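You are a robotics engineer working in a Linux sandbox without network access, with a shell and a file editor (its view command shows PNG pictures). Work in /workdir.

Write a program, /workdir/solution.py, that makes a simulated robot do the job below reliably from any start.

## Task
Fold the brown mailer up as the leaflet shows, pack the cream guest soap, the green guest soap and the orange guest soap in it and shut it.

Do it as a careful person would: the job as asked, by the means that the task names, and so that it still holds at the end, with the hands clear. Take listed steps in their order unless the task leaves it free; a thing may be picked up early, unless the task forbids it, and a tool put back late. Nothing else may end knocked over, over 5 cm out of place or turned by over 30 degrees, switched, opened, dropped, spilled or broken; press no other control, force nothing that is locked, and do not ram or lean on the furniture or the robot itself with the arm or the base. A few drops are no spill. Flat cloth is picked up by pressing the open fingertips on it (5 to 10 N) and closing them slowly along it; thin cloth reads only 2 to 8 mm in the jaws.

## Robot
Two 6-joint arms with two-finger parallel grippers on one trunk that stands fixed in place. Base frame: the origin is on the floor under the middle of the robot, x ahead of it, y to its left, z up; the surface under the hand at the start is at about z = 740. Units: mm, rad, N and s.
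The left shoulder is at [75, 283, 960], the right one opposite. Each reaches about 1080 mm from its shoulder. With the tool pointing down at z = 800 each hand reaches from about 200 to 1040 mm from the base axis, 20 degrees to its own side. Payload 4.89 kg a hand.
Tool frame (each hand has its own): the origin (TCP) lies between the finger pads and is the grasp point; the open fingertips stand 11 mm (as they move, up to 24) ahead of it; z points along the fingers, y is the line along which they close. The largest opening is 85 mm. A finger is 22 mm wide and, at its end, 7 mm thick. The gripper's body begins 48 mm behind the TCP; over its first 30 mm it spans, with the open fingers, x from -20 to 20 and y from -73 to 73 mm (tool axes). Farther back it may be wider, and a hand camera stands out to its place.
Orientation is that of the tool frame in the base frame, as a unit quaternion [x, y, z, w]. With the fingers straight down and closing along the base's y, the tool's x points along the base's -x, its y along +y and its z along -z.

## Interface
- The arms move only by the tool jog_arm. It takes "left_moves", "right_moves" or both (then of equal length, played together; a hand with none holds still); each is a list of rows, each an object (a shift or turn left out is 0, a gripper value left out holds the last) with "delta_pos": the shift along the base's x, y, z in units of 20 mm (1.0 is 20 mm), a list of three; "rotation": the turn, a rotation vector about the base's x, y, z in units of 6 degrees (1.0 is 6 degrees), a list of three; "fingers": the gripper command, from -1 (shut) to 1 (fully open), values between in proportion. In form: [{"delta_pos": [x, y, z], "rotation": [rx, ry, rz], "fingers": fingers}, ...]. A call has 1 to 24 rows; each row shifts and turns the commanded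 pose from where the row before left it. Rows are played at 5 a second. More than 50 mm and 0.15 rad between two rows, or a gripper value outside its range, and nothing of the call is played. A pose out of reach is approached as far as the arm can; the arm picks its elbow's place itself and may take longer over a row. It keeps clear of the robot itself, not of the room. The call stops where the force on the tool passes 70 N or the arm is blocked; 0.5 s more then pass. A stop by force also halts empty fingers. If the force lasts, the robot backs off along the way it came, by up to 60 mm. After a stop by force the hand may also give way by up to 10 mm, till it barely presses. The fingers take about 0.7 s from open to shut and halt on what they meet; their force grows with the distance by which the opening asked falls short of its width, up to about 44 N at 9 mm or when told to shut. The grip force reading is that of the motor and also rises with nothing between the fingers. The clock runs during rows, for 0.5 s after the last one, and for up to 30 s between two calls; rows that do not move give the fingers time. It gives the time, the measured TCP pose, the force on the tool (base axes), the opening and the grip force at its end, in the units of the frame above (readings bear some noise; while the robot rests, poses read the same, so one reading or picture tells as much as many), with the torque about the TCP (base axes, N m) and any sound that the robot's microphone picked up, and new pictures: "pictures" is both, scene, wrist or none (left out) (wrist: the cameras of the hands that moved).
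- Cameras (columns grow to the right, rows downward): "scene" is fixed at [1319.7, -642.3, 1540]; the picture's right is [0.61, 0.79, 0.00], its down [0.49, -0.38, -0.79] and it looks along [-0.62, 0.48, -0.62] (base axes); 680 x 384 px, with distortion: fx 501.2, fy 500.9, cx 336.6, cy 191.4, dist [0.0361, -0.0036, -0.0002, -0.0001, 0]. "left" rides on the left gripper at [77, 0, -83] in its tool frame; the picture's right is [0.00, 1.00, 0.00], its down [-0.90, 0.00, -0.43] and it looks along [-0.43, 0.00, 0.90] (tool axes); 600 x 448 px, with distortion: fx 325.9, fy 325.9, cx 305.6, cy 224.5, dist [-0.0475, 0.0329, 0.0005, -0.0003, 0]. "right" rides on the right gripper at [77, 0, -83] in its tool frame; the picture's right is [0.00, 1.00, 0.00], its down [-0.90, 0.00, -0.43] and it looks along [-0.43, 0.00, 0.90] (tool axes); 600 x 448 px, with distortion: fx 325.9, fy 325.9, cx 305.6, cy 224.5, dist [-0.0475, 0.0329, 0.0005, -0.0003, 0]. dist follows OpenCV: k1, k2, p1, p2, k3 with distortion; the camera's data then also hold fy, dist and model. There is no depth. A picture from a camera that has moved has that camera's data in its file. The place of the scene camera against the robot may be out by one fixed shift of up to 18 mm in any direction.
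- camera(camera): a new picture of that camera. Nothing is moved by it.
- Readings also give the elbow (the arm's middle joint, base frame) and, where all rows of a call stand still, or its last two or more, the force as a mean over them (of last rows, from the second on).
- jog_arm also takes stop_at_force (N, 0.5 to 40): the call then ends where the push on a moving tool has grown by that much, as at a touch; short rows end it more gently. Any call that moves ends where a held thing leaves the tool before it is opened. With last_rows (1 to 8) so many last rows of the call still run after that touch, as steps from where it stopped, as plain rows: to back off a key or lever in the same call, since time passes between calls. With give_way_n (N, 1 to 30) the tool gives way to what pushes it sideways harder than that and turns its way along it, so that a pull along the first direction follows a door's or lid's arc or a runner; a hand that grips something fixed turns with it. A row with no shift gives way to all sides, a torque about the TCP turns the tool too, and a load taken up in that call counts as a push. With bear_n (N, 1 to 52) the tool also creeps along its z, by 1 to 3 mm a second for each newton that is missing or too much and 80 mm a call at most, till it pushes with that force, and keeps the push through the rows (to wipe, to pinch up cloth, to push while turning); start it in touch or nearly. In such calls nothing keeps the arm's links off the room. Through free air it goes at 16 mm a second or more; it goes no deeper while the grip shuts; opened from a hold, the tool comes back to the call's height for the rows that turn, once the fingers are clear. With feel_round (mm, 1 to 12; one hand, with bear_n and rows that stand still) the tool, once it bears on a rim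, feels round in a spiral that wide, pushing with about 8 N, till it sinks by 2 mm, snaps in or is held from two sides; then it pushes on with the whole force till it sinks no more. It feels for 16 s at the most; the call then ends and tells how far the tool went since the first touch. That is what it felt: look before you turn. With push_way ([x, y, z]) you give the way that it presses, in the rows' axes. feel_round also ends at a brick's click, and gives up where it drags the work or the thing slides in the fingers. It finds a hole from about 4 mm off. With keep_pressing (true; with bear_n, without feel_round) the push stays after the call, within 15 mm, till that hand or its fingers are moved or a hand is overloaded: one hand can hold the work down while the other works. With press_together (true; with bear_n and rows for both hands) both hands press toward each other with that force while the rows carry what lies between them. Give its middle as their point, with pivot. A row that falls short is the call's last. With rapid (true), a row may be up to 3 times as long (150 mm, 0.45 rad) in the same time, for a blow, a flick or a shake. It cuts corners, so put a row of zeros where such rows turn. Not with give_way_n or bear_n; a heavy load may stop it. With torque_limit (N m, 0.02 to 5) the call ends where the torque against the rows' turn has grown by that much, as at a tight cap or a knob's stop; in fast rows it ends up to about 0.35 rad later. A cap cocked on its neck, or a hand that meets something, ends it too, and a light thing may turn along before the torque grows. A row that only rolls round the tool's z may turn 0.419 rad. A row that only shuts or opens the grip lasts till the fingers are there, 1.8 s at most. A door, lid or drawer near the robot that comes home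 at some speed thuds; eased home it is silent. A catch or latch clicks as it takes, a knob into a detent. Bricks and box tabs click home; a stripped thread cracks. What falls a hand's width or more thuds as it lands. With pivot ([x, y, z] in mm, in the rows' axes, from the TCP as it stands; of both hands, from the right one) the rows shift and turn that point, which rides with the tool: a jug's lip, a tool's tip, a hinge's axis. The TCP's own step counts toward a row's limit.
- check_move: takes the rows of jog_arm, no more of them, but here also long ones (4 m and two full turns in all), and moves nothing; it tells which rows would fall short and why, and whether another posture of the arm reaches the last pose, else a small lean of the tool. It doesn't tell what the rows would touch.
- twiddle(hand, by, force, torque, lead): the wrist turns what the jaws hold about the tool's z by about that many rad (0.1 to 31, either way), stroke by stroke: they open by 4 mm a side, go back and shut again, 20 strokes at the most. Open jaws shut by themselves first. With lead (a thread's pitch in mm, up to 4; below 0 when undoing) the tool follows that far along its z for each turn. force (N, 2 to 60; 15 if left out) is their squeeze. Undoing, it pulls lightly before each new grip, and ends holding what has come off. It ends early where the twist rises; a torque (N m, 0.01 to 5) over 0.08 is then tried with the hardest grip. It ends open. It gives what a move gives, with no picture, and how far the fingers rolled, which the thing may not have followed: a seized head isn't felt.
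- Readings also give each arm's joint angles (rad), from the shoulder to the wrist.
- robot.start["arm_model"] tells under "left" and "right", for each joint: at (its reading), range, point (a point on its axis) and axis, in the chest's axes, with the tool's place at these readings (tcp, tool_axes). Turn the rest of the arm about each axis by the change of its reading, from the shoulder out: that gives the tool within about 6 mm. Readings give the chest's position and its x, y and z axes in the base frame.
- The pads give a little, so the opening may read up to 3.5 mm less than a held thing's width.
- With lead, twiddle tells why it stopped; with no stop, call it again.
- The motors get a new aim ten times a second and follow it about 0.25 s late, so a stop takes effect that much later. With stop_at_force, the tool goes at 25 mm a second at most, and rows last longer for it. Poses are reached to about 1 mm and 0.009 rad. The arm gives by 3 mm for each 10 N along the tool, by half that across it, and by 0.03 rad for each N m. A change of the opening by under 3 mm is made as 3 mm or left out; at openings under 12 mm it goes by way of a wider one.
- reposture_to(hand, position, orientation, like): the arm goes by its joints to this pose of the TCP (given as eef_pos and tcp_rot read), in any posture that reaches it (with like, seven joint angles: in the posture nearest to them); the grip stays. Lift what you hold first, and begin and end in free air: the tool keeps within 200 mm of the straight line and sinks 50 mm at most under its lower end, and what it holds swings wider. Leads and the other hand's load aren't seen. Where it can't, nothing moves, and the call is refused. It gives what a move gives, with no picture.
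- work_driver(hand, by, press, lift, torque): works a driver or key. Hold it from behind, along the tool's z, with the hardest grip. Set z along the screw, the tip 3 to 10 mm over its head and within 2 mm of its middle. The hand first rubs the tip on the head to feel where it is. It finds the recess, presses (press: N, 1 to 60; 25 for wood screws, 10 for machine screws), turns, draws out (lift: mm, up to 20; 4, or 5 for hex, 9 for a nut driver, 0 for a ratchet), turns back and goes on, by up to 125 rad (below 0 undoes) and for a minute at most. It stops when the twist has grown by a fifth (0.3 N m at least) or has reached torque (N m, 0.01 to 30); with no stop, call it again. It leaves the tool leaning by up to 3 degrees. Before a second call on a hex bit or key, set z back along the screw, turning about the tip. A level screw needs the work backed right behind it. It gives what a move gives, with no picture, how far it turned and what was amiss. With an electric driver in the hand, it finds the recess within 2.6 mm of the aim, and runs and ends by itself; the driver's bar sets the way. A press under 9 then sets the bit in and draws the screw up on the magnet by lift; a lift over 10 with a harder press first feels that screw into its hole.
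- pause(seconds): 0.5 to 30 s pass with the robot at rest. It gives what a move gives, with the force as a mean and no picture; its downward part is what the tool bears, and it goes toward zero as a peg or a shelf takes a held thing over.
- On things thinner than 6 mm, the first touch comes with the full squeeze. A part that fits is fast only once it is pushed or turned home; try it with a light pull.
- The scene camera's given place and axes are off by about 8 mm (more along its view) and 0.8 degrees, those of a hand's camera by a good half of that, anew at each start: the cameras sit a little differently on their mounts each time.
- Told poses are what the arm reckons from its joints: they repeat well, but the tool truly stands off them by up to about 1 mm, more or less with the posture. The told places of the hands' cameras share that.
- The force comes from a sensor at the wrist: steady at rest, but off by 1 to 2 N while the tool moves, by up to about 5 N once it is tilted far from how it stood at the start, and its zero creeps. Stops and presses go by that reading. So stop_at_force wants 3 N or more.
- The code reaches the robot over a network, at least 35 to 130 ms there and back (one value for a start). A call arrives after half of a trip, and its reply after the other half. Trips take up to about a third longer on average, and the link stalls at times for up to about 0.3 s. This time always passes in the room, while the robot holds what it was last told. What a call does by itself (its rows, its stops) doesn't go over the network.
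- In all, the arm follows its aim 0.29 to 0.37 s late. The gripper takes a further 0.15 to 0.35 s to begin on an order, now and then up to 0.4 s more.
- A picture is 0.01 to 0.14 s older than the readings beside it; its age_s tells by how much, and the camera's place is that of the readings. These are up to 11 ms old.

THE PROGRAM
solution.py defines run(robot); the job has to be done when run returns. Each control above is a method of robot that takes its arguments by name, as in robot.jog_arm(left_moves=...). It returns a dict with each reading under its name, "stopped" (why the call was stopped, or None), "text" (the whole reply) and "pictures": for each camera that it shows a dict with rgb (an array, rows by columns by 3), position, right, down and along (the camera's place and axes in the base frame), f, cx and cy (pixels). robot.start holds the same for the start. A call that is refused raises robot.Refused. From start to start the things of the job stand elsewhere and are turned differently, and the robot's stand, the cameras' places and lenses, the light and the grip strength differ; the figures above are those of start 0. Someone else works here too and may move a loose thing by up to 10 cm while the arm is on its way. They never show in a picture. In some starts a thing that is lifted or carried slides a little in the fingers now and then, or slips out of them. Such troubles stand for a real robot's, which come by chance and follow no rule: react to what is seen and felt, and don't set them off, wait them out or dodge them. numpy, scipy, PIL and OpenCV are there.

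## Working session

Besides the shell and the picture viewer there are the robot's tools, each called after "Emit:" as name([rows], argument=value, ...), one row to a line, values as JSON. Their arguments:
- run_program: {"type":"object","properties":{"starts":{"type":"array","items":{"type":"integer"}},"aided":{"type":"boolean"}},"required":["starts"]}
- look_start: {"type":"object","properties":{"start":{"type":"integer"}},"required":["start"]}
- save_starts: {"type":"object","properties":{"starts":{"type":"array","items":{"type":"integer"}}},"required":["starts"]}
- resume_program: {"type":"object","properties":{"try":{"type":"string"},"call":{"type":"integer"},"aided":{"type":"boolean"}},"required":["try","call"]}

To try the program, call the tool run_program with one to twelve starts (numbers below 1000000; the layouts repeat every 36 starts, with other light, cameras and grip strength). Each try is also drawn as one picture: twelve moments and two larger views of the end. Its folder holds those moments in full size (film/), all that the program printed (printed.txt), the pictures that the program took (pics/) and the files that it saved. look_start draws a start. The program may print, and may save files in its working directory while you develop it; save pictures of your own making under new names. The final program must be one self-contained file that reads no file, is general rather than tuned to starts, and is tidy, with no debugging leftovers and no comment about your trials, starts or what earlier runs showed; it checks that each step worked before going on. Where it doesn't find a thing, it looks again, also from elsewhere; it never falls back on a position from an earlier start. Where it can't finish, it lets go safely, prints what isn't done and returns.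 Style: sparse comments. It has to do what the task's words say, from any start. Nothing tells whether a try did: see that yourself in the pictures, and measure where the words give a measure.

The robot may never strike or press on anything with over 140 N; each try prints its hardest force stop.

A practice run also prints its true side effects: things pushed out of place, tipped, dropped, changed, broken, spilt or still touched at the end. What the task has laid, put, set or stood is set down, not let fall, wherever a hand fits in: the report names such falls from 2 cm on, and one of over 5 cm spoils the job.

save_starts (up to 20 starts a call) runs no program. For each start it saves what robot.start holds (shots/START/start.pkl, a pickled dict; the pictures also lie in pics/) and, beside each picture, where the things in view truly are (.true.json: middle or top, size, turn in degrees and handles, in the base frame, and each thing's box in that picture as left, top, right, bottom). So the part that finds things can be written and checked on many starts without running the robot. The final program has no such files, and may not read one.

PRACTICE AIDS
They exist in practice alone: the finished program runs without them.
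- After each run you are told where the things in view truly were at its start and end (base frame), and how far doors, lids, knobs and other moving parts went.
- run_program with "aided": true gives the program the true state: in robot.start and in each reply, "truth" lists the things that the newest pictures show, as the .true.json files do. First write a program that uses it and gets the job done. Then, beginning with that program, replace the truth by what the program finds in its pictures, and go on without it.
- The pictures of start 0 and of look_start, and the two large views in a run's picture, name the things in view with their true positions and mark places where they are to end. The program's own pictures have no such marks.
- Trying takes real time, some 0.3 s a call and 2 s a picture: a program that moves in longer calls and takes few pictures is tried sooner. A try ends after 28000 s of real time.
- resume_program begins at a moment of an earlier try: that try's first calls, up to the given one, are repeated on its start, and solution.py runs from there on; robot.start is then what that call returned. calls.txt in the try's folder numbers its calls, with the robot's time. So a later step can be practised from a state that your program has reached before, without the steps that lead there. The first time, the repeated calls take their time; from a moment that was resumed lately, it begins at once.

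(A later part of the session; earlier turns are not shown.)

Emit:
run_program(starts=[1008,1009,327,348,363,328,383,337])

```text
start 1008: the program ran to its end; ended at 1127 s after 437 calls; force stops 0; side effects: none; picture: runs/081_start1008/film.png
truly, at the start (base frame, mm): brown mailer middle [790.0, -60.0, 741.0], turned 90.0 degrees; cream guest soap middle [724.0, 289.0, 755.0], turned 100.0 degrees; brown mailer inside top [786.0, -60.0, 743.0], turned 90.0 degrees; green guest soap middle [651.0, 279.0, 755.0], turned 95.0 degrees; orange guest soap middle [578.0, 268.0, 755.0], turned 99.0 degrees; brown mailer left lid wing middle [624.0, -166.0, 741.0], turned to 0.0 degrees (shut 90.0, open 0.0); brown mailer tuck flap middle [548.0, -60.0, 741.0], turned to -0.0 degrees (shut 90.0, open 0.0); brown mailer lid middle [626.0, -60.0, 741.0], turned to -0.0 degrees (shut 90.0, open 0.0); brown mailer left back ear middle [708.0, -180.0, 741.0], turned to 0.0 degrees (shut 90.0, open 0.0); brown mailer back wall middle [707.0, -60.0, 741.0], turned to -0.0 degrees (shut 90.0, open 0.0); brown mailer right lid wing middle [624.0, 46.0, 741.0], turned to 0.0 degrees (shut 90.0, open 0.0); brown mailer left outer wall middle [790.0, -185.0, 741.0], turned to -0.0 degrees (shut 90.0, open 0.0); brown mailer left wall top middle [790.0, -215.0, 741.0], turned to 0.0 degrees (shut 90.0, open 0.0); brown mailer left inner wall middle [790.0, -244.0, 741.0], turned to 0.0 degrees (shut 90.0, open 0.0); brown mailer right back ear middle [708.0, 59.0, 741.0], turned to 0.0 degrees (shut 90.0, open 0.0); guest soap tray middle [651.0, 279.0, 746.0], turned 98.0 degrees
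truly, at the end (base frame, mm): brown mailer middle [414.0, 14.0, 741.0], turned 92.0 degrees; cream guest soap middle [413.0, -42.0, 754.0], turned 2.0 degrees; brown mailer inside top [410.0, 14.0, 743.0], turned 92.0 degrees; green guest soap middle [414.0, 69.0, 754.0], turned 4.0 degrees; orange guest soap middle [415.0, 12.0, 754.0], turned 1.0 degrees; mailer leaflet middle [504.0, -493.0, 873.0], turned 92.0 degrees; brown mailer left wall top middle [417.0, -81.0, 794.0], turned to 94.9 degrees (shut 90.0, open 0.0); brown mailer left outer wall middle [418.0, -84.0, 768.0], turned to 89.5 degrees (shut 90.0, open 0.0); brown mailer left lid wing middle [417.0, -74.0, 773.0], turned to 87.7 degrees (shut 90.0, open 0.0); brown mailer left inner wall middle [417.0, -78.0, 768.0], turned to 85.4 degrees (shut 90.0, open 0.0); guest soap tray middle [651.0, 279.0, 746.0], turned 98.0 degrees; brown mailer lid middle [414.0, 14.0, 792.0], turned to 91.3 degrees (shut 90.0, open 0.0)
truly, parts that move: brown mailer left lid wing turns from 90 (shut) to 0 (open) degrees: 0 at the start, -1.6 to 141.3 on the way, 87.7 at the end; brown mailer tuck flap turns from 90 (shut) to 0 (open) degrees: -0 at the start, -0 to 114.3 on the way, 88.2 at the end; brown mailer lid turns from 90 (shut) to 0 (open) degrees: -0 at the start, -1.5 to 91.3 on the way, 91.3 at the end; brown mailer left back ear turns from 90 (shut) to 0 (open) degrees: 0 at the start, -11.2 to 152.1 on the way, 89.5 at the end; brown mailer back wall turns from 90 (shut) to 0 (open) degrees: -0 at the start, -0.2 to 147.4 on the way, 91.1 at the end; brown mailer right lid wing turns from 90 (shut) to 0 (open) degrees: 0 at the start, -10.3 to 139 on the way, 88.8 at the end; brown mailer left outer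 wall turns from 90 (shut) to 0 (open) degrees: -0 at the start, -0.1 to 90.6 on the way, 89.5 at the end; brown mailer left wall top turns from 90 (shut) to 0 (open) degrees: 0 at the start, -1.9 to 97.8 on the way, 94.9 at the end
The mailer is folded, holds the three soaps and is shut.

start 1009: the program ran to its end; ended at 1150 s after 424 calls; force stops 0; side effects: none; picture: runs/081_start1009/film.png
truly, at the start (base frame, mm): brown mailer middle [740.0, -60.0, 741.0], turned 90.0 degrees; cream guest soap middle [869.0, 247.0, 755.0], turned 45.0 degrees; brown mailer inside top [736.0, -60.0, 743.0], turned 90.0 degrees; green guest soap middle [819.0, 301.0, 755.0], turned 40.0 degrees; orange guest soap middle [769.0, 355.0, 755.0], turned 44.0 degrees; brown mailer lid middle [576.0, -60.0, 741.0], turned to -0.0 degrees (shut 90.0, open 0.0); brown mailer left lid wing middle [574.0, -166.0, 741.0], turned to 0.0 degrees (shut 90.0, open 0.0); brown mailer tuck flap middle [498.0, -60.0, 741.0], turned to -0.0 degrees (shut 90.0, open 0.0); brown mailer back wall middle [657.0, -60.0, 741.0], turned to -0.0 degrees (shut 90.0, open 0.0); brown mailer left back ear middle [658.0, -180.0, 741.0], turned to 0.0 degrees (shut 90.0, open 0.0); brown mailer right lid wing middle [574.0, 46.0, 741.0], turned to 0.0 degrees (shut 90.0, open 0.0); guest soap tray middle [819.0, 301.0, 746.0], turned 43.0 degrees; brown mailer right back ear middle [658.0, 60.0, 741.0], turned to 0.0 degrees (shut 90.0, open 0.0); brown mailer left outer wall middle [740.0, -185.0, 741.0], turned to -0.0 degrees (shut 90.0, open 0.0); brown mailer left wall top middle [740.0, -215.0, 741.0], turned to 0.0 degrees (shut 90.0, open 0.0); brown mailer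 left inner wall middle [740.0, -244.0, 741.0], turned to 0.0 degrees (shut 90.0, open 0.0)
truly, at the end (base frame, mm): brown mailer middle [398.0, 41.0, 741.0], turned 90.0 degrees; cream guest soap middle [396.0, -12.0, 754.0], turned 0.0 degrees; brown mailer inside top [394.0, 41.0, 743.0], turned 90.0 degrees; green guest soap middle [395.0, 94.0, 754.0], turned 0.0 degrees; orange guest soap middle [395.0, 41.0, 754.0], turned 3.0 degrees; mailer leaflet middle [426.0, -490.0, 873.0], turned 89.0 degrees; brown mailer left wall top middle [398.0, -54.0, 794.0], turned to 93.6 degrees (shut 90.0, open 0.0); brown mailer left outer wall middle [398.0, -58.0, 768.0], turned to 89.5 degrees (shut 90.0, open 0.0); brown mailer left lid wing middle [398.0, -46.0, 773.0], turned to 88.8 degrees (shut 90.0, open 0.0); brown mailer left inner wall middle [398.0, -50.0, 768.0], turned to 85.7 degrees (shut 90.0, open 0.0); brown mailer lid middle [397.0, 41.0, 792.0], turned to 91.3 degrees (shut 90.0, open 0.0)
truly, parts that move: brown mailer lid turns from 90 (shut) to 0 (open) degrees: -0 at the start, -1.4 to 91.3 on the way, 91.3 at the end; brown mailer left lid wing turns from 90 (shut) to 0 (open) degrees: 0 at the start, -3.2 to 147.2 on the way, 88.8 at the end; brown mailer tuck flap turns from 90 (shut) to 0 (open) degrees: -0 at the start, -0 to 119.2 on the way, 88.2 at the end; brown mailer back wall turns from 90 (shut) to 0 (open) degrees: -0 at the start, -0.1 to 146.9 on the way, 91.1 at the end; brown mailer left back ear turns from 90 (shut) to 0 (open) degrees: 0 at the start, -25.6 to 154 on the way, 89.5 at the end; brown mailer right lid wing turns from 90 (shut) to 0 (open) degrees: 0 at the start, -13.4 to 143.2 on the way, 88.8 at the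 end; brown mailer right back ear turns from 90 (shut) to 0 (open) degrees: 0 at the start, -25.6 to 154.3 on the way, 89.5 at the end; brown mailer left outer wall turns from 90 (shut) to 0 (open) degrees: -0 at the start, -0.1 to 90.5 on the way, 89.5 at the end
The mailer is folded, holds the three soaps and is shut.

start 327: the program ran to its end; ended at 1088 s after 417 calls; force stops 0; side effects: none; picture: runs/081_start327/film.png
truly, at the start (base frame, mm): brown mailer middle [790.0, -60.0, 741.0], turned 90.0 degrees; cream guest soap middle [869.0, 333.0, 755.0], turned 122.0 degrees; brown mailer inside top [786.0, -60.0, 743.0], turned 90.0 degrees; green guest soap middle [805.0, 295.0, 755.0], turned 117.0 degrees; orange guest soap middle [741.0, 258.0, 755.0], turned 121.0 degrees; brown mailer left lid wing middle [624.0, -166.0, 741.0], turned to 0.0 degrees (shut 90.0, open 0.0); brown mailer left back ear middle [708.0, -180.0, 741.0], turned to 0.0 degrees (shut 90.0, open 0.0); brown mailer lid middle [626.0, -60.0, 741.0], turned to -0.0 degrees (shut 90.0, open 0.0); brown mailer left outer wall middle [790.0, -185.0, 741.0], turned to -0.0 degrees (shut 90.0, open 0.0); brown mailer left wall top middle [790.0, -215.0, 741.0], turned to 0.0 degrees (shut 90.0, open 0.0); brown mailer back wall middle [707.0, -60.0, 741.0], turned to -0.0 degrees (shut 90.0, open 0.0); brown mailer left inner wall middle [790.0, -244.0, 741.0], turned to 0.0 degrees (shut 90.0, open 0.0); brown mailer tuck flap middle [548.0, -60.0, 741.0], turned to -0.0 degrees (shut 90.0, open 0.0); brown mailer left front ear middle [872.0, -180.0, 741.0], turned to -0.0 degrees (shut 90.0, open 0.0); brown mailer right lid wing middle [624.0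, 46.0, 741.0], turned to 0.0 degrees (shut 90.0, open 0.0); brown mailer front wall middle [873.0, -60.0, 741.0], turned to 0.0 degrees (shut 90.0, open 0.0)
truly, at the end (base frame, mm): brown mailer middle [447.0, 20.0, 741.0], turned 93.0 degrees; cream guest soap middle [450.0, -32.0, 754.0], turned 3.0 degrees; brown mailer inside top [443.0, 20.0, 743.0], turned 93.0 degrees; green guest soap middle [447.0, 71.0, 754.0], turned 2.0 degrees; orange guest soap middle [448.0, 18.0, 754.0], turned 2.0 degrees; mailer leaflet middle [540.0, -490.0, 873.0], turned 90.0 degrees; brown mailer left wall top middle [452.0, -75.0, 794.0], turned to 93.6 degrees (shut 90.0, open 0.0); brown mailer left outer wall middle [452.0, -78.0, 768.0], turned to 89.5 degrees (shut 90.0, open 0.0); brown mailer left lid wing middle [451.0, -67.0, 773.0], turned to 88.8 degrees (shut 90.0, open 0.0); brown mailer left inner wall middle [452.0, -71.0, 768.0], turned to 85.6 degrees (shut 90.0, open 0.0); brown mailer lid middle [447.0, 20.0, 792.0], turned to 91.5 degrees (shut 90.0, open 0.0)
truly, parts that move: brown mailer left lid wing turns from 90 (shut) to 0 (open) degrees: 0 at the start, -2.4 to 147.1 on the way, 88.8 at the end; brown mailer left back ear turns from 90 (shut) to 0 (open) degrees: 0 at the start, -26.7 to 149.7 on the way, 89.5 at the end; brown mailer lid turns from 90 (shut) to 0 (open) degrees: -0 at the start, -1.5 to 91.5 on the way, 91.5 at the end; brown mailer left outer wall turns from 90 (shut) to 0 (open) degrees: -0 at the start, -0.1 to 90.5 on the way, 89.5 at the end; brown mailer left wall top turns from 90 (shut) to 0 (open) degrees: 0 at the start, -1.9 to 98.4 on the way, 93.6 at the end; brown mailer back wall turns from 90 (shut) to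 0 (open) degrees: -0 at the start, -0.1 to 147.3 on the way, 90.9 at the end; brown mailer left inner wall turns from 90 (shut) to 0 (open) degrees: 0 at the start, 0 to 109.4 on the way, 85.6 at the end; brown mailer tuck flap turns from 90 (shut) to 0 (open) degrees: -0 at the start, -0 to 116.8 on the way, 88 at the end
The mailer is folded, holds the three soaps and is shut.

start 348: the program ran to its end; ended at 1119 s after 424 calls; force stops 0; side effects: none; picture: runs/081_start348/film.png
truly, at the start (base frame, mm): brown mailer middle [790.0, -110.0, 741.0], turned 90.0 degrees; cream guest soap middle [766.0, 222.0, 755.0], turned -23.0 degrees; brown mailer inside top [786.0, -110.0, 743.0], turned 90.0 degrees; green guest soap middle [798.0, 289.0, 755.0], turned -28.0 degrees; orange guest soap middle [829.0, 356.0, 755.0], turned -24.0 degrees; brown mailer left lid wing middle [624.0, -216.0, 741.0], turned to 0.0 degrees (shut 90.0, open 0.0); brown mailer left back ear middle [708.0, -230.0, 741.0], turned to 0.0 degrees (shut 90.0, open 0.0); brown mailer lid middle [626.0, -110.0, 741.0], turned to -0.0 degrees (shut 90.0, open 0.0); brown mailer back wall middle [707.0, -110.0, 741.0], turned to -0.0 degrees (shut 90.0, open 0.0); brown mailer left outer wall middle [790.0, -235.0, 741.0], turned to -0.0 degrees (shut 90.0, open 0.0); brown mailer left wall top middle [790.0, -265.0, 741.0], turned to 0.0 degrees (shut 90.0, open 0.0); brown mailer tuck flap middle [548.0, -110.0, 741.0], turned to -0.0 degrees (shut 90.0, open 0.0); brown mailer left inner wall middle [790.0, -294.0, 741.0], turned to 0.0 degrees (shut 90.0, open 0.0); brown mailer right lid wing middle [624.0, -4.0, 741.0], turned to 0.0 degrees (shut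 90.0, open 0.0); brown mailer left front ear middle [872.0, -230.0, 741.0], turned to -0.0 degrees (shut 90.0, open 0.0); brown mailer right back ear middle [708.0, 9.0, 741.0], turned to 0.0 degrees (shut 90.0, open 0.0)
truly, at the end (base frame, mm): brown mailer middle [447.0, 18.0, 741.0], turned 90.0 degrees; cream guest soap middle [447.0, -34.0, 754.0], turned -180.0 degrees; brown mailer inside top [443.0, 18.0, 743.0], turned 90.0 degrees; green guest soap middle [446.0, 68.0, 754.0], turned 180.0 degrees; orange guest soap middle [444.0, 16.0, 754.0], turned -176.0 degrees; mailer leaflet middle [523.0, -551.0, 873.0], turned 89.0 degrees; brown mailer left wall top middle [447.0, -77.0, 794.0], turned to 93.8 degrees (shut 90.0, open 0.0); brown mailer left outer wall middle [447.0, -80.0, 768.0], turned to 89.5 degrees (shut 90.0, open 0.0); brown mailer left lid wing middle [447.0, -69.0, 773.0], turned to 88.8 degrees (shut 90.0, open 0.0); brown mailer left inner wall middle [447.0, -73.0, 768.0], turned to 85.4 degrees (shut 90.0, open 0.0); brown mailer lid middle [446.0, 18.0, 792.0], turned to 91.4 degrees (shut 90.0, open 0.0)
truly, parts that move: brown mailer left lid wing turns from 90 (shut) to 0 (open) degrees: 0 at the start, -1.8 to 143.1 on the way, 88.8 at the end; brown mailer left back ear turns from 90 (shut) to 0 (open) degrees: 0 at the start, -30.3 to 154.8 on the way, 89.5 at the end; brown mailer lid turns from 90 (shut) to 0 (open) degrees: -0 at the start, -1.5 to 91.4 on the way, 91.4 at the end; brown mailer back wall turns from 90 (shut) to 0 (open) degrees: -0 at the start, -0.2 to 148.8 on the way, 91 at the end; brown mailer left outer wall turns from 90 (shut) to 0 (open) degrees: -0 at the start, -0.1 to 90.5 on the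 way, 89.5 at the end; brown mailer left wall top turns from 90 (shut) to 0 (open) degrees: 0 at the start, -2.3 to 98 on the way, 93.8 at the end; brown mailer tuck flap turns from 90 (shut) to 0 (open) degrees: -0 at the start, -0 to 112 on the way, 88.1 at the end; brown mailer left inner wall turns from 90 (shut) to 0 (open) degrees: 0 at the start, 0 to 109.2 on the way, 85.4 at the end
The mailer is folded, holds the three soaps and is shut.

start 363: the program ran to its end; ended at 1095 s after 415 calls; force stops 0; side effects: none; picture: runs/081_start363/film.png
truly, at the start (base frame, mm): brown mailer middle [790.0, -60.0, 741.0], turned 90.0 degrees; cream guest soap middle [869.0, 333.0, 755.0], turned 122.0 degrees; brown mailer inside top [786.0, -60.0, 743.0], turned 90.0 degrees; green guest soap middle [805.0, 295.0, 755.0], turned 117.0 degrees; orange guest soap middle [741.0, 258.0, 755.0], turned 121.0 degrees; brown mailer left lid wing middle [624.0, -166.0, 741.0], turned to 0.0 degrees (shut 90.0, open 0.0); brown mailer tuck flap middle [548.0, -60.0, 741.0], turned to -0.0 degrees (shut 90.0, open 0.0); brown mailer lid middle [626.0, -60.0, 741.0], turned to -0.0 degrees (shut 90.0, open 0.0); brown mailer left back ear middle [708.0, -180.0, 741.0], turned to 0.0 degrees (shut 90.0, open 0.0); brown mailer back wall middle [707.0, -60.0, 741.0], turned to -0.0 degrees (shut 90.0, open 0.0); mailer leaflet middle [540.0, -490.0, 873.0], turned 90.0 degrees; guest soap tray middle [805.0, 295.0, 746.0], turned 120.0 degrees; brown mailer right lid wing middle [624.0, 46.0, 741.0], turned to 0.0 degrees (shut 90.0, open 0.0); brown mailer left outer wall middle [790.0, -185.0, 741.0], turned to -0.0 degrees (shut 90.0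, open 0.0); brown mailer left wall top middle [790.0, -215.0, 741.0], turned to 0.0 degrees (shut 90.0, open 0.0); brown mailer left inner wall middle [790.0, -244.0, 741.0], turned to 0.0 degrees (shut 90.0, open 0.0)
truly, at the end (base frame, mm): brown mailer middle [448.0, 21.0, 741.0], turned 91.0 degrees; cream guest soap middle [447.0, -33.0, 754.0], turned 0.0 degrees; brown mailer inside top [444.0, 21.0, 743.0], turned 91.0 degrees; green guest soap middle [444.0, 78.0, 754.0], turned 2.0 degrees; orange guest soap middle [447.0, 21.0, 754.0], turned 1.0 degrees; mailer leaflet middle [542.0, -492.0, 873.0], turned 90.0 degrees; brown mailer left wall top middle [450.0, -74.0, 794.0], turned to 92.8 degrees (shut 90.0, open 0.0); brown mailer left outer wall middle [450.0, -77.0, 768.0], turned to 89.5 degrees (shut 90.0, open 0.0); brown mailer left lid wing middle [449.0, -66.0, 773.0], turned to 88.8 degrees (shut 90.0, open 0.0); brown mailer left inner wall middle [450.0, -70.0, 768.0], turned to 86.4 degrees (shut 90.0, open 0.0); brown mailer lid middle [447.0, 21.0, 792.0], turned to 91.5 degrees (shut 90.0, open 0.0)
truly, parts that move: brown mailer left lid wing turns from 90 (shut) to 0 (open) degrees: 0 at the start, -1.4 to 143.3 on the way, 88.8 at the end; brown mailer tuck flap turns from 90 (shut) to 0 (open) degrees: -0 at the start, -0 to 109.9 on the way, 88 at the end; brown mailer lid turns from 90 (shut) to 0 (open) degrees: -0 at the start, -1.5 to 91.5 on the way, 91.5 at the end; brown mailer left back ear turns from 90 (shut) to 0 (open) degrees: 0 at the start, -26 to 150.8 on the way, 89.5 at the end; brown mailer back wall turns from 90 (shut) to 0 (open) degrees: -0 at the start, -0.1 to 147.1 on the way, 90.9 at the end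; brown mailer right lid wing turns from 90 (shut) to 0 (open) degrees: 0 at the start, -12.1 to 143.8 on the way, 88.8 at the end; brown mailer left outer wall turns from 90 (shut) to 0 (open) degrees: -0 at the start, -0.1 to 90.5 on the way, 89.5 at the end; brown mailer left wall top turns from 90 (shut) to 0 (open) degrees: 0 at the start, -2.2 to 97.7 on the way, 92.8 at the end
The mailer is folded, holds the three soaps and is shut.

start 328: the program ran to its end; ended at 1171 s after 435 calls; force stops 0; side effects: none; picture: runs/081_start328/film.png
truly, at the start (base frame, mm): brown mailer middle [840.0, -260.0, 741.0], turned 90.0 degrees; cream guest soap middle [813.0, 47.0, 755.0], turned -34.0 degrees; brown mailer inside top [836.0, -260.0, 743.0], turned 90.0 degrees; green guest soap middle [856.0, 107.0, 755.0], turned -39.0 degrees; orange guest soap middle [899.0, 167.0, 755.0], turned -35.0 degrees; brown mailer left lid wing middle [674.0, -366.0, 741.0], turned to 0.0 degrees (shut 90.0, open 0.0); brown mailer tuck flap middle [598.0, -260.0, 741.0], turned to -0.0 degrees (shut 90.0, open 0.0); brown mailer lid middle [675.0, -260.0, 741.0], turned to -0.0 degrees (shut 90.0, open 0.0); brown mailer left back ear middle [758.0, -380.0, 741.0], turned to 0.0 degrees (shut 90.0, open 0.0); brown mailer back wall middle [757.0, -260.0, 741.0], turned to -0.0 degrees (shut 90.0, open 0.0); mailer leaflet middle [544.0, -698.0, 873.0], turned 93.0 degrees; brown mailer right lid wing middle [674.0, -154.0, 741.0], turned to 0.0 degrees (shut 90.0, open 0.0); brown mailer left outer wall middle [840.0, -385.0, 741.0], turned to -0.0 degrees (shut 90.0, open 0.0); brown mailer left wall top middle [840.0, -415.0, 741.0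], turned to 0.0 degrees (shut 90.0, open 0.0); brown mailer left inner wall middle [840.0, -444.0, 741.0], turned to 0.0 degrees (shut 90.0, open 0.0); brown mailer right back ear middle [758.0, -141.0, 741.0], turned to 0.0 degrees (shut 90.0, open 0.0)
truly, at the end (base frame, mm): brown mailer middle [568.0, -7.0, 741.0], turned 91.0 degrees; cream guest soap middle [569.0, -65.0, 754.0], turned -179.0 degrees; brown mailer inside top [564.0, -7.0, 743.0], turned 91.0 degrees; green guest soap middle [565.0, 48.0, 754.0], turned -178.0 degrees; orange guest soap middle [567.0, -9.0, 754.0], turned -178.0 degrees; brown mailer left wall top middle [569.0, -102.0, 794.0], turned to 92.8 degrees (shut 90.0, open 0.0); brown mailer left outer wall middle [569.0, -105.0, 768.0], turned to 89.5 degrees (shut 90.0, open 0.0); brown mailer left lid wing middle [569.0, -94.0, 773.0], turned to 88.8 degrees (shut 90.0, open 0.0); brown mailer left inner wall middle [569.0, -98.0, 768.0], turned to 86.4 degrees (shut 90.0, open 0.0); brown mailer lid middle [567.0, -7.0, 792.0], turned to 91.5 degrees (shut 90.0, open 0.0)
truly, parts that move: brown mailer left lid wing turns from 90 (shut) to 0 (open) degrees: 0 at the start, -3 to 144.9 on the way, 88.8 at the end; brown mailer tuck flap turns from 90 (shut) to 0 (open) degrees: -0 at the start, -0 to 111.9 on the way, 88 at the end; brown mailer lid turns from 90 (shut) to 0 (open) degrees: -0 at the start, -1.5 to 91.5 on the way, 91.5 at the end; brown mailer left back ear turns from 90 (shut) to 0 (open) degrees: 0 at the start, -27.8 to 153.1 on the way, 89.5 at the end; brown mailer back wall turns from 90 (shut) to 0 (open) degrees: -0 at the start, -0.1 to 148.1 on the way, 90.9 at the end; brown mailer right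 lid wing turns from 90 (shut) to 0 (open) degrees: 0 at the start, -14.5 to 143.7 on the way, 88.8 at the end; brown mailer left outer wall turns from 90 (shut) to 0 (open) degrees: -0 at the start, -0.1 to 90.6 on the way, 89.5 at the end; brown mailer left wall top turns from 90 (shut) to 0 (open) degrees: 0 at the start, 0 to 98 on the way, 92.8 at the end
The mailer is folded, holds the three soaps and is shut.

start 383: the program ran to its end; ended at 1077 s after 424 calls; force stops 0; side effects: none; picture: runs/081_start383/film.png
truly, at the start (base frame, mm): brown mailer middle [840.0, -110.0, 741.0], turned 90.0 degrees; cream guest soap middle [869.0, 274.0, 755.0], turned -130.0 degrees; brown mailer inside top [836.0, -110.0, 743.0], turned 90.0 degrees; green guest soap middle [924.0, 225.0, 755.0], turned -135.0 degrees; orange guest soap middle [979.0, 175.0, 755.0], turned -131.0 degrees; brown mailer left lid wing middle [674.0, -216.0, 741.0], turned to 0.0 degrees (shut 90.0, open 0.0); brown mailer tuck flap middle [598.0, -110.0, 741.0], turned to -0.0 degrees (shut 90.0, open 0.0); brown mailer lid middle [676.0, -110.0, 741.0], turned to -0.0 degrees (shut 90.0, open 0.0); brown mailer left back ear middle [758.0, -230.0, 741.0], turned to 0.0 degrees (shut 90.0, open 0.0); guest soap tray middle [924.0, 225.0, 746.0], turned -132.0 degrees; brown mailer back wall middle [757.0, -110.0, 741.0], turned to -0.0 degrees (shut 90.0, open 0.0); brown mailer right inner wall middle [840.0, 74.0, 741.0], turned to 0.0 degrees (shut 90.0, open 0.0); mailer leaflet middle [590.0, -540.0, 873.0], turned 90.0 degrees; brown mailer right wall top middle [840.0, 45.0, 741.0], turned to 0.0 degrees (shut 90.0, open 0.0); brown mailer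 right lid wing middle [674.0, -4.0, 741.0], turned to 0.0 degrees (shut 90.0, open 0.0); brown mailer right back ear middle [758.0, 9.0, 741.0], turned to 0.0 degrees (shut 90.0, open 0.0)
truly, at the end (base frame, mm): brown mailer middle [465.0, 4.0, 741.0], turned 91.0 degrees; cream guest soap middle [463.0, -47.0, 754.0], turned -179.0 degrees; brown mailer inside top [461.0, 4.0, 743.0], turned 91.0 degrees; green guest soap middle [461.0, 56.0, 754.0], turned -180.0 degrees; orange guest soap middle [463.0, 4.0, 754.0], turned -179.0 degrees; mailer leaflet middle [590.0, -540.0, 873.0], turned 90.0 degrees; brown mailer left wall top middle [466.0, -92.0, 794.0], turned to 93.7 degrees (shut 90.0, open 0.0); brown mailer left outer wall middle [466.0, -95.0, 768.0], turned to 89.5 degrees (shut 90.0, open 0.0); brown mailer left lid wing middle [465.0, -84.0, 773.0], turned to 88.8 degrees (shut 90.0, open 0.0); brown mailer left inner wall middle [465.0, -88.0, 768.0], turned to 85.6 degrees (shut 90.0, open 0.0); brown mailer lid middle [464.0, 4.0, 792.0], turned to 91.4 degrees (shut 90.0, open 0.0)
truly, parts that move: brown mailer left lid wing turns from 90 (shut) to 0 (open) degrees: 0 at the start, -1.5 to 141.4 on the way, 88.8 at the end; brown mailer tuck flap turns from 90 (shut) to 0 (open) degrees: -0 at the start, -0 to 107.1 on the way, 88 at the end; brown mailer lid turns from 90 (shut) to 0 (open) degrees: -0 at the start, -3.5 to 91.5 on the way, 91.4 at the end; brown mailer left back ear turns from 90 (shut) to 0 (open) degrees: 0 at the start, -27.9 to 151.5 on the way, 89.5 at the end; brown mailer back wall turns from 90 (shut) to 0 (open) degrees: -0 at the start, -0.1 to 148.1 on the way, 91 at the end; brown mailer right inner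 wall turns from 90 (shut) to 0 (open) degrees: 0 at the start, 0 to 108.3 on the way, 95.2 at the end; brown mailer right wall top turns from 90 (shut) to 0 (open) degrees: 0 at the start, -1.9 to 98.4 on the way, 84 at the end; brown mailer right lid wing turns from 90 (shut) to 0 (open) degrees: 0 at the start, -13.1 to 143.1 on the way, 88.8 at the end
The mailer is folded, holds the three soaps and is shut.

start 337: the program ran to its end; ended at 1084 s after 413 calls; force stops 0; side effects: none; picture: runs/081_start337/film.png
truly, at the start (base frame, mm): brown mailer middle [740.0, -110.0, 741.0], turned 90.0 degrees; cream guest soap middle [709.0, 342.0, 755.0], turned -132.0 degrees; brown mailer inside top [736.0, -110.0, 743.0], turned 90.0 degrees; green guest soap middle [762.0, 291.0, 755.0], turned -137.0 degrees; orange guest soap middle [815.0, 239.0, 755.0], turned -133.0 degrees; brown mailer lid middle [576.0, -110.0, 741.0], turned to -0.0 degrees (shut 90.0, open 0.0); brown mailer back wall middle [657.0, -110.0, 741.0], turned to -0.0 degrees (shut 90.0, open 0.0); brown mailer tuck flap middle [498.0, -110.0, 741.0], turned to -0.0 degrees (shut 90.0, open 0.0); brown mailer left lid wing middle [574.0, -216.0, 741.0], turned to 0.0 degrees (shut 90.0, open 0.0); brown mailer right lid wing middle [574.0, -4.0, 741.0], turned to 0.0 degrees (shut 90.0, open 0.0); brown mailer left back ear middle [658.0, -230.0, 741.0], turned to 0.0 degrees (shut 90.0, open 0.0); brown mailer right back ear middle [658.0, 10.0, 741.0], turned to 0.0 degrees (shut 90.0, open 0.0); brown mailer left outer wall middle [740.0, -235.0, 741.0], turned to -0.0 degrees (shut 90.0, open 0.0); brown mailer left wall top middle [740.0, -265.0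, 741.0], turned to 0.0 degrees (shut 90.0, open 0.0); brown mailer right outer wall middle [740.0, 15.0, 741.0], turned to -0.0 degrees (shut 90.0, open 0.0); guest soap tray middle [762.0, 291.0, 746.0], turned -134.0 degrees
truly, at the end (base frame, mm): brown mailer middle [427.0, 21.0, 741.0], turned 91.0 degrees; cream guest soap middle [425.0, -33.0, 754.0], turned -179.0 degrees; brown mailer inside top [423.0, 21.0, 743.0], turned 91.0 degrees; green guest soap middle [424.0, 74.0, 754.0], turned -179.0 degrees; orange guest soap middle [423.0, 21.0, 754.0], turned -179.0 degrees; mailer leaflet middle [441.0, -547.0, 873.0], turned 94.0 degrees; brown mailer left wall top middle [428.0, -75.0, 794.0], turned to 93.4 degrees (shut 90.0, open 0.0); brown mailer left outer wall middle [428.0, -78.0, 768.0], turned to 89.5 degrees (shut 90.0, open 0.0); brown mailer left lid wing middle [428.0, -67.0, 773.0], turned to 88.8 degrees (shut 90.0, open 0.0); brown mailer left inner wall middle [428.0, -71.0, 768.0], turned to 85.8 degrees (shut 90.0, open 0.0); brown mailer lid middle [427.0, 21.0, 792.0], turned to 91.3 degrees (shut 90.0, open 0.0)
truly, parts that move: brown mailer lid turns from 90 (shut) to 0 (open) degrees: -0 at the start, -1.5 to 91.3 on the way, 91.3 at the end; brown mailer back wall turns from 90 (shut) to 0 (open) degrees: -0 at the start, -0.1 to 147.1 on the way, 91.1 at the end; brown mailer tuck flap turns from 90 (shut) to 0 (open) degrees: -0 at the start, -0 to 111.6 on the way, 88.1 at the end; brown mailer left lid wing turns from 90 (shut) to 0 (open) degrees: 0 at the start, -2.2 to 145 on the way, 88.8 at the end; brown mailer right lid wing turns from 90 (shut) to 0 (open) degrees: 0 at the start, -12.7 to 146.4 on the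 way, 88.8 at the end; brown mailer left back ear turns from 90 (shut) to 0 (open) degrees: 0 at the start, -26.2 to 154 on the way, 89.5 at the end; brown mailer right back ear turns from 90 (shut) to 0 (open) degrees: 0 at the start, -26.2 to 151.3 on the way, 89.5 at the end; brown mailer left outer wall turns from 90 (shut) to 0 (open) degrees: -0 at the start, -0.1 to 90.6 on the way, 89.5 at the end
The mailer is folded, holds the three soaps and is shut.
```

View /workdir/runs/081_start1008/film.png

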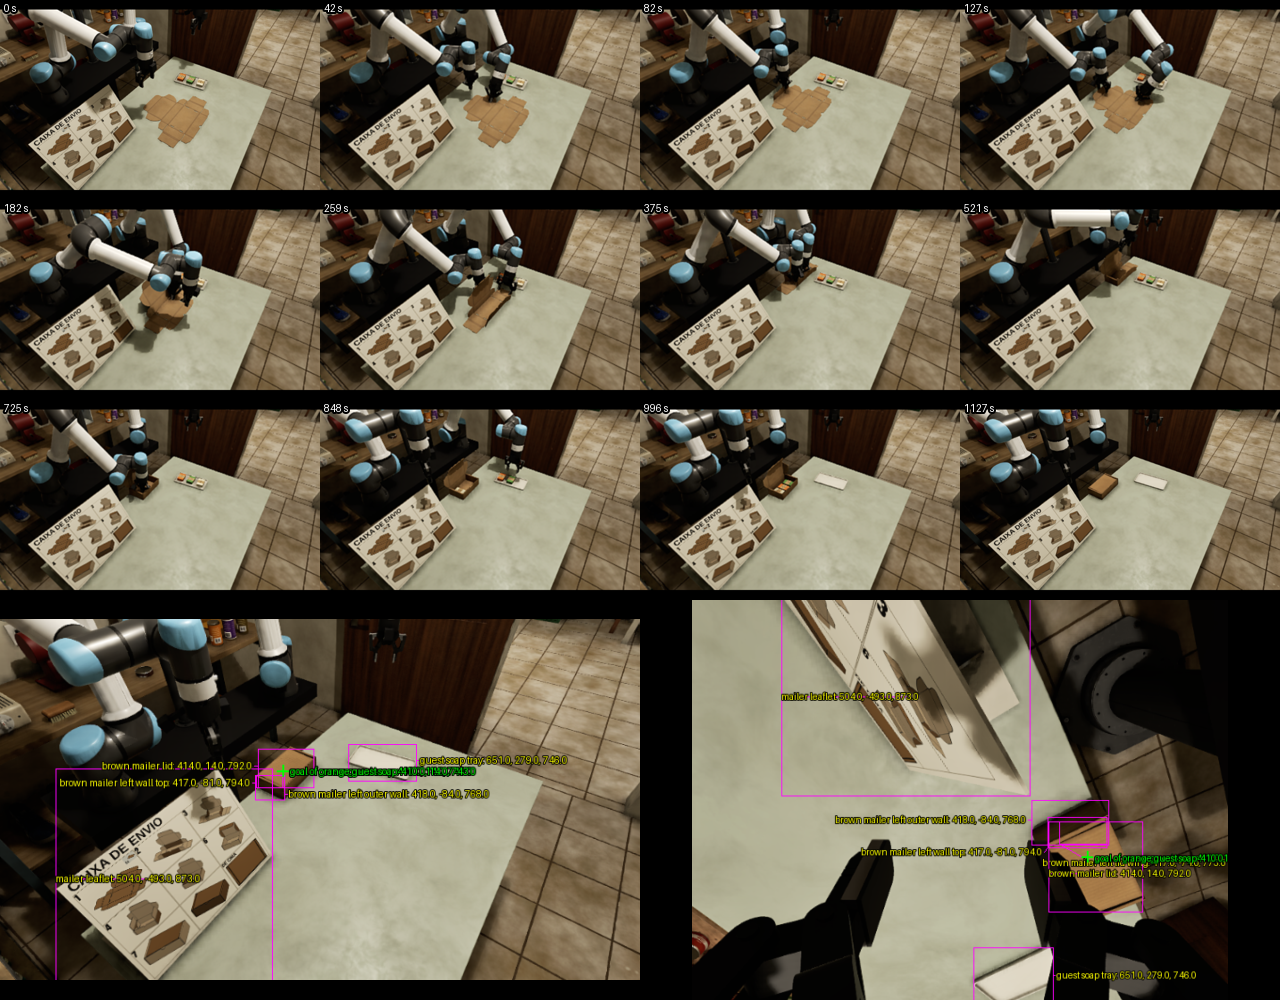

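```bash
cd /workdir
cp solution.py dev/good_081.py
```

```text
(no output)
```

Emit:
run_program(starts=[1012,1013,1014,1015,1016,1017,1018,1019,1020,1021,1022,1023])

```text
start 1012: the program ran to its end; ended at 1090 s after 406 calls; force stops 0; side effects: none; picture: runs/082_start1012/film.png
truly, at the start (base frame, mm): brown mailer middle [840.0, -260.0, 741.0], turned 90.0 degrees; cream guest soap middle [813.0, 47.0, 755.0], turned -34.0 degrees; brown mailer inside top [836.0, -260.0, 743.0], turned 90.0 degrees; green guest soap middle [856.0, 107.0, 755.0], turned -39.0 degrees; orange guest soap middle [899.0, 167.0, 755.0], turned -35.0 degrees; brown mailer tuck flap middle [598.0, -260.0, 741.0], turned to -0.0 degrees (shut 90.0, open 0.0); brown mailer left lid wing middle [674.0, -366.0, 741.0], turned to 0.0 degrees (shut 90.0, open 0.0); brown mailer lid middle [675.0, -260.0, 741.0], turned to -0.0 degrees (shut 90.0, open 0.0); brown mailer left back ear middle [758.0, -380.0, 741.0], turned to 0.0 degrees (shut 90.0, open 0.0); brown mailer back wall middle [757.0, -260.0, 741.0], turned to -0.0 degrees (shut 90.0, open 0.0); brown mailer right lid wing middle [674.0, -154.0, 741.0], turned to 0.0 degrees (shut 90.0, open 0.0); brown mailer right back ear middle [758.0, -141.0, 741.0], turned to 0.0 degrees (shut 90.0, open 0.0); brown mailer left outer wall middle [840.0, -385.0, 741.0], turned to -0.0 degrees (shut 90.0, open 0.0); brown mailer left wall top middle [840.0, -415.0, 741.0], turned to 0.0 degrees (shut 90.0, open 0.0); brown mailer left inner wall middle [840.0, -444.0, 741.0], turned to 0.0 degrees (shut 90.0, open 0.0); mailer leaflet middle [544.0, -698.0, 873.0], turned 93.0 degrees
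truly, at the end (base frame, mm): brown mailer middle [527.0, -8.0, 741.0], turned 90.0 degrees; cream guest soap middle [524.0, -65.0, 754.0], turned 178.0 degrees; brown mailer inside top [523.0, -8.0, 743.0], turned 90.0 degrees; green guest soap middle [522.0, 49.0, 754.0], turned -175.0 degrees; orange guest soap middle [525.0, -8.0, 754.0], turned -179.0 degrees; brown mailer left wall top middle [527.0, -103.0, 794.0], turned to 92.2 degrees (shut 90.0, open 0.0); brown mailer left outer wall middle [527.0, -107.0, 768.0], turned to 89.5 degrees (shut 90.0, open 0.0); brown mailer left lid wing middle [528.0, -95.0, 773.0], turned to 88.8 degrees (shut 90.0, open 0.0); brown mailer left inner wall middle [527.0, -99.0, 768.0], turned to 87.1 degrees (shut 90.0, open 0.0); brown mailer lid middle [527.0, -8.0, 792.0], turned to 91.1 degrees (shut 90.0, open 0.0)
truly, parts that move: brown mailer tuck flap turns from 90 (shut) to 0 (open) degrees: -0 at the start, -0 to 114.6 on the way, 88.4 at the end; brown mailer left lid wing turns from 90 (shut) to 0 (open) degrees: 0 at the start, -3.2 to 143.5 on the way, 88.8 at the end; brown mailer lid turns from 90 (shut) to 0 (open) degrees: -0 at the start, -1.5 to 91.1 on the way, 91.1 at the end; brown mailer left back ear turns from 90 (shut) to 0 (open) degrees: 0 at the start, -26.9 to 153.8 on the way, 89.5 at the end; brown mailer back wall turns from 90 (shut) to 0 (open) degrees: -0 at the start, -0.1 to 147.3 on the way, 91.3 at the end; brown mailer right lid wing turns from 90 (shut) to 0 (open) degrees: 0 at the start, -14.6 to 145.7 on the way, 88.8 at the end; brown mailer right back ear turns from 90 (shut) to 0 (open) degrees: 0 at the start, -26.9 to 153.3 on the way, 89.5 at the end; brown mailer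 left outer wall turns from 90 (shut) to 0 (open) degrees: -0 at the start, -0.1 to 90.5 on the way, 89.5 at the end
The mailer is folded, holds the three soaps and is shut.

start 1013: the program ran to its end; ended at 1144 s after 445 calls; force stops 0; side effects: none; picture: runs/082_start1013/film.png
truly, at the start (base frame, mm): brown mailer middle [740.0, -60.0, 741.0], turned 90.0 degrees; cream guest soap middle [680.0, 243.0, 755.0], turned -1.0 degrees; brown mailer inside top [736.0, -60.0, 743.0], turned 90.0 degrees; green guest soap middle [685.0, 317.0, 755.0], turned -6.0 degrees; orange guest soap middle [689.0, 391.0, 755.0], turned -2.0 degrees; guest soap tray middle [685.0, 317.0, 746.0], turned -3.0 degrees; brown mailer left lid wing middle [574.0, -166.0, 741.0], turned to 0.0 degrees (shut 90.0, open 0.0); brown mailer lid middle [576.0, -60.0, 741.0], turned to -0.0 degrees (shut 90.0, open 0.0); brown mailer tuck flap middle [498.0, -60.0, 741.0], turned to -0.0 degrees (shut 90.0, open 0.0); brown mailer left back ear middle [658.0, -180.0, 741.0], turned to 0.0 degrees (shut 90.0, open 0.0); brown mailer back wall middle [657.0, -60.0, 741.0], turned to -0.0 degrees (shut 90.0, open 0.0); brown mailer right lid wing middle [574.0, 46.0, 741.0], turned to 0.0 degrees (shut 90.0, open 0.0); brown mailer left outer wall middle [740.0, -185.0, 741.0], turned to -0.0 degrees (shut 90.0, open 0.0); brown mailer left wall top middle [740.0, -215.0, 741.0], turned to 0.0 degrees (shut 90.0, open 0.0); brown mailer right back ear middle [658.0, 60.0, 741.0], turned to 0.0 degrees (shut 90.0, open 0.0); brown mailer left inner wall middle [740.0, -244.0, 741.0], turned to 0.0 degrees (shut 90.0, open 0.0)
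truly, at the end (base frame, mm): brown mailer middle [426.0, 44.0, 741.0], turned 89.0 degrees; cream guest soap middle [424.0, -9.0, 754.0], turned 179.0 degrees; brown mailer inside top [422.0, 44.0, 743.0], turned 89.0 degrees; green guest soap middle [429.0, 98.0, 754.0], turned 179.0 degrees; orange guest soap middle [424.0, 45.0, 754.0], turned 179.0 degrees; mailer leaflet middle [465.0, -491.0, 873.0], turned 92.0 degrees; brown mailer left wall top middle [424.0, -51.0, 794.0], turned to 93.6 degrees (shut 90.0, open 0.0); brown mailer left outer wall middle [423.0, -54.0, 768.0], turned to 89.5 degrees (shut 90.0, open 0.0); brown mailer left lid wing middle [424.0, -43.0, 773.0], turned to 88.8 degrees (shut 90.0, open 0.0); brown mailer left inner wall middle [424.0, -47.0, 768.0], turned to 85.6 degrees (shut 90.0, open 0.0); guest soap tray middle [685.0, 315.0, 746.0], turned -3.0 degrees; brown mailer lid middle [425.0, 44.0, 792.0], turned to 91.3 degrees (shut 90.0, open 0.0)
truly, parts that move: brown mailer left lid wing turns from 90 (shut) to 0 (open) degrees: 0 at the start, -2 to 144.6 on the way, 88.8 at the end; brown mailer lid turns from 90 (shut) to 0 (open) degrees: -0 at the start, -1.4 to 91.3 on the way, 91.3 at the end; brown mailer tuck flap turns from 90 (shut) to 0 (open) degrees: -0 at the start, -0 to 114.1 on the way, 88.2 at the end; brown mailer left back ear turns from 90 (shut) to 0 (open) degrees: 0 at the start, -28.1 to 151.4 on the way, 89.5 at the end; brown mailer back wall turns from 90 (shut) to 0 (open) degrees: -0 at the start, -0.1 to 148.2 on the way, 91.1 at the end; brown mailer right lid wing turns from 90 (shut) to 0 (open) degrees: 0 at the start, -11.4 to 139.8 on the way, 88.8 at the end; brown mailer left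 outer wall turns from 90 (shut) to 0 (open) degrees: -0 at the start, -0.1 to 90.5 on the way, 89.5 at the end; brown mailer left wall top turns from 90 (shut) to 0 (open) degrees: 0 at the start, -2.4 to 98.3 on the way, 93.6 at the end
The mailer is folded, holds the three soaps and is shut.

start 1014: the program ran to its end; ended at 1058 s after 411 calls; force stops 0; side effects: none; picture: runs/082_start1014/film.png
truly, at the start (base frame, mm): brown mailer middle [790.0, -210.0, 741.0], turned 90.0 degrees; cream guest soap middle [911.0, 125.0, 755.0], turned 39.0 degrees; brown mailer inside top [786.0, -210.0, 743.0], turned 90.0 degrees; green guest soap middle [867.0, 184.0, 755.0], turned 34.0 degrees; orange guest soap middle [823.0, 243.0, 755.0], turned 38.0 degrees; brown mailer lid middle [625.0, -210.0, 741.0], turned to -0.0 degrees (shut 90.0, open 0.0); brown mailer left lid wing middle [624.0, -316.0, 741.0], turned to 0.0 degrees (shut 90.0, open 0.0); brown mailer back wall middle [707.0, -210.0, 741.0], turned to -0.0 degrees (shut 90.0, open 0.0); brown mailer tuck flap middle [548.0, -210.0, 741.0], turned to -0.0 degrees (shut 90.0, open 0.0); brown mailer left back ear middle [708.0, -330.0, 741.0], turned to 0.0 degrees (shut 90.0, open 0.0); brown mailer right lid wing middle [624.0, -104.0, 741.0], turned to 0.0 degrees (shut 90.0, open 0.0); brown mailer left outer wall middle [790.0, -335.0, 741.0], turned to -0.0 degrees (shut 90.0, open 0.0); brown mailer right back ear middle [708.0, -91.0, 741.0], turned to 0.0 degrees (shut 90.0, open 0.0); brown mailer left wall top middle [790.0, -365.0, 741.0], turned to 0.0 degrees (shut 90.0, open 0.0); brown mailer left inner wall middle [790.0, -394.0, 741.0], turned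 to 0.0 degrees (shut 90.0, open 0.0); brown mailer right outer wall middle [790.0, -85.0, 741.0], turned to -0.0 degrees (shut 90.0, open 0.0)
truly, at the end (base frame, mm): brown mailer middle [477.0, -20.0, 741.0], turned 90.0 degrees; cream guest soap middle [475.0, -71.0, 754.0], turned -1.0 degrees; brown mailer inside top [473.0, -20.0, 743.0], turned 90.0 degrees; green guest soap middle [475.0, 32.0, 754.0], turned -1.0 degrees; orange guest soap middle [475.0, -20.0, 754.0], turned 0.0 degrees; brown mailer left wall top middle [477.0, -115.0, 794.0], turned to 93.5 degrees (shut 90.0, open 0.0); brown mailer left outer wall middle [477.0, -118.0, 768.0], turned to 89.5 degrees (shut 90.0, open 0.0); brown mailer left lid wing middle [477.0, -107.0, 773.0], turned to 88.8 degrees (shut 90.0, open 0.0); brown mailer left inner wall middle [477.0, -111.0, 768.0], turned to 85.7 degrees (shut 90.0, open 0.0); mailer leaflet middle [540.0, -640.0, 873.0], turned 90.0 degrees; brown mailer lid middle [476.0, -20.0, 792.0], turned to 91.5 degrees (shut 90.0, open 0.0)
truly, parts that move: brown mailer lid turns from 90 (shut) to 0 (open) degrees: -0 at the start, -1.5 to 91.5 on the way, 91.5 at the end; brown mailer left lid wing turns from 90 (shut) to 0 (open) degrees: 0 at the start, -3.5 to 141.9 on the way, 88.8 at the end; brown mailer back wall turns from 90 (shut) to 0 (open) degrees: -0 at the start, -0.2 to 147.3 on the way, 90.9 at the end; brown mailer tuck flap turns from 90 (shut) to 0 (open) degrees: -0 at the start, -0 to 109.6 on the way, 88 at the end; brown mailer left back ear turns from 90 (shut) to 0 (open) degrees: 0 at the start, -26.8 to 152 on the way, 89.5 at the end; brown mailer right lid wing turns from 90 (shut) to 0 (open) degrees: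 0 at the start, -13.9 to 143.5 on the way, 88.8 at the end; brown mailer left outer wall turns from 90 (shut) to 0 (open) degrees: -0 at the start, -0.1 to 90.5 on the way, 89.5 at the end; brown mailer right back ear turns from 90 (shut) to 0 (open) degrees: 0 at the start, -26.8 to 153.4 on the way, 89.5 at the end
The mailer is folded, holds the three soaps and is shut.

start 1015: the program ran to its end; ended at 1087 s after 415 calls; force stops 0; side effects: none; picture: runs/082_start1015/film.png
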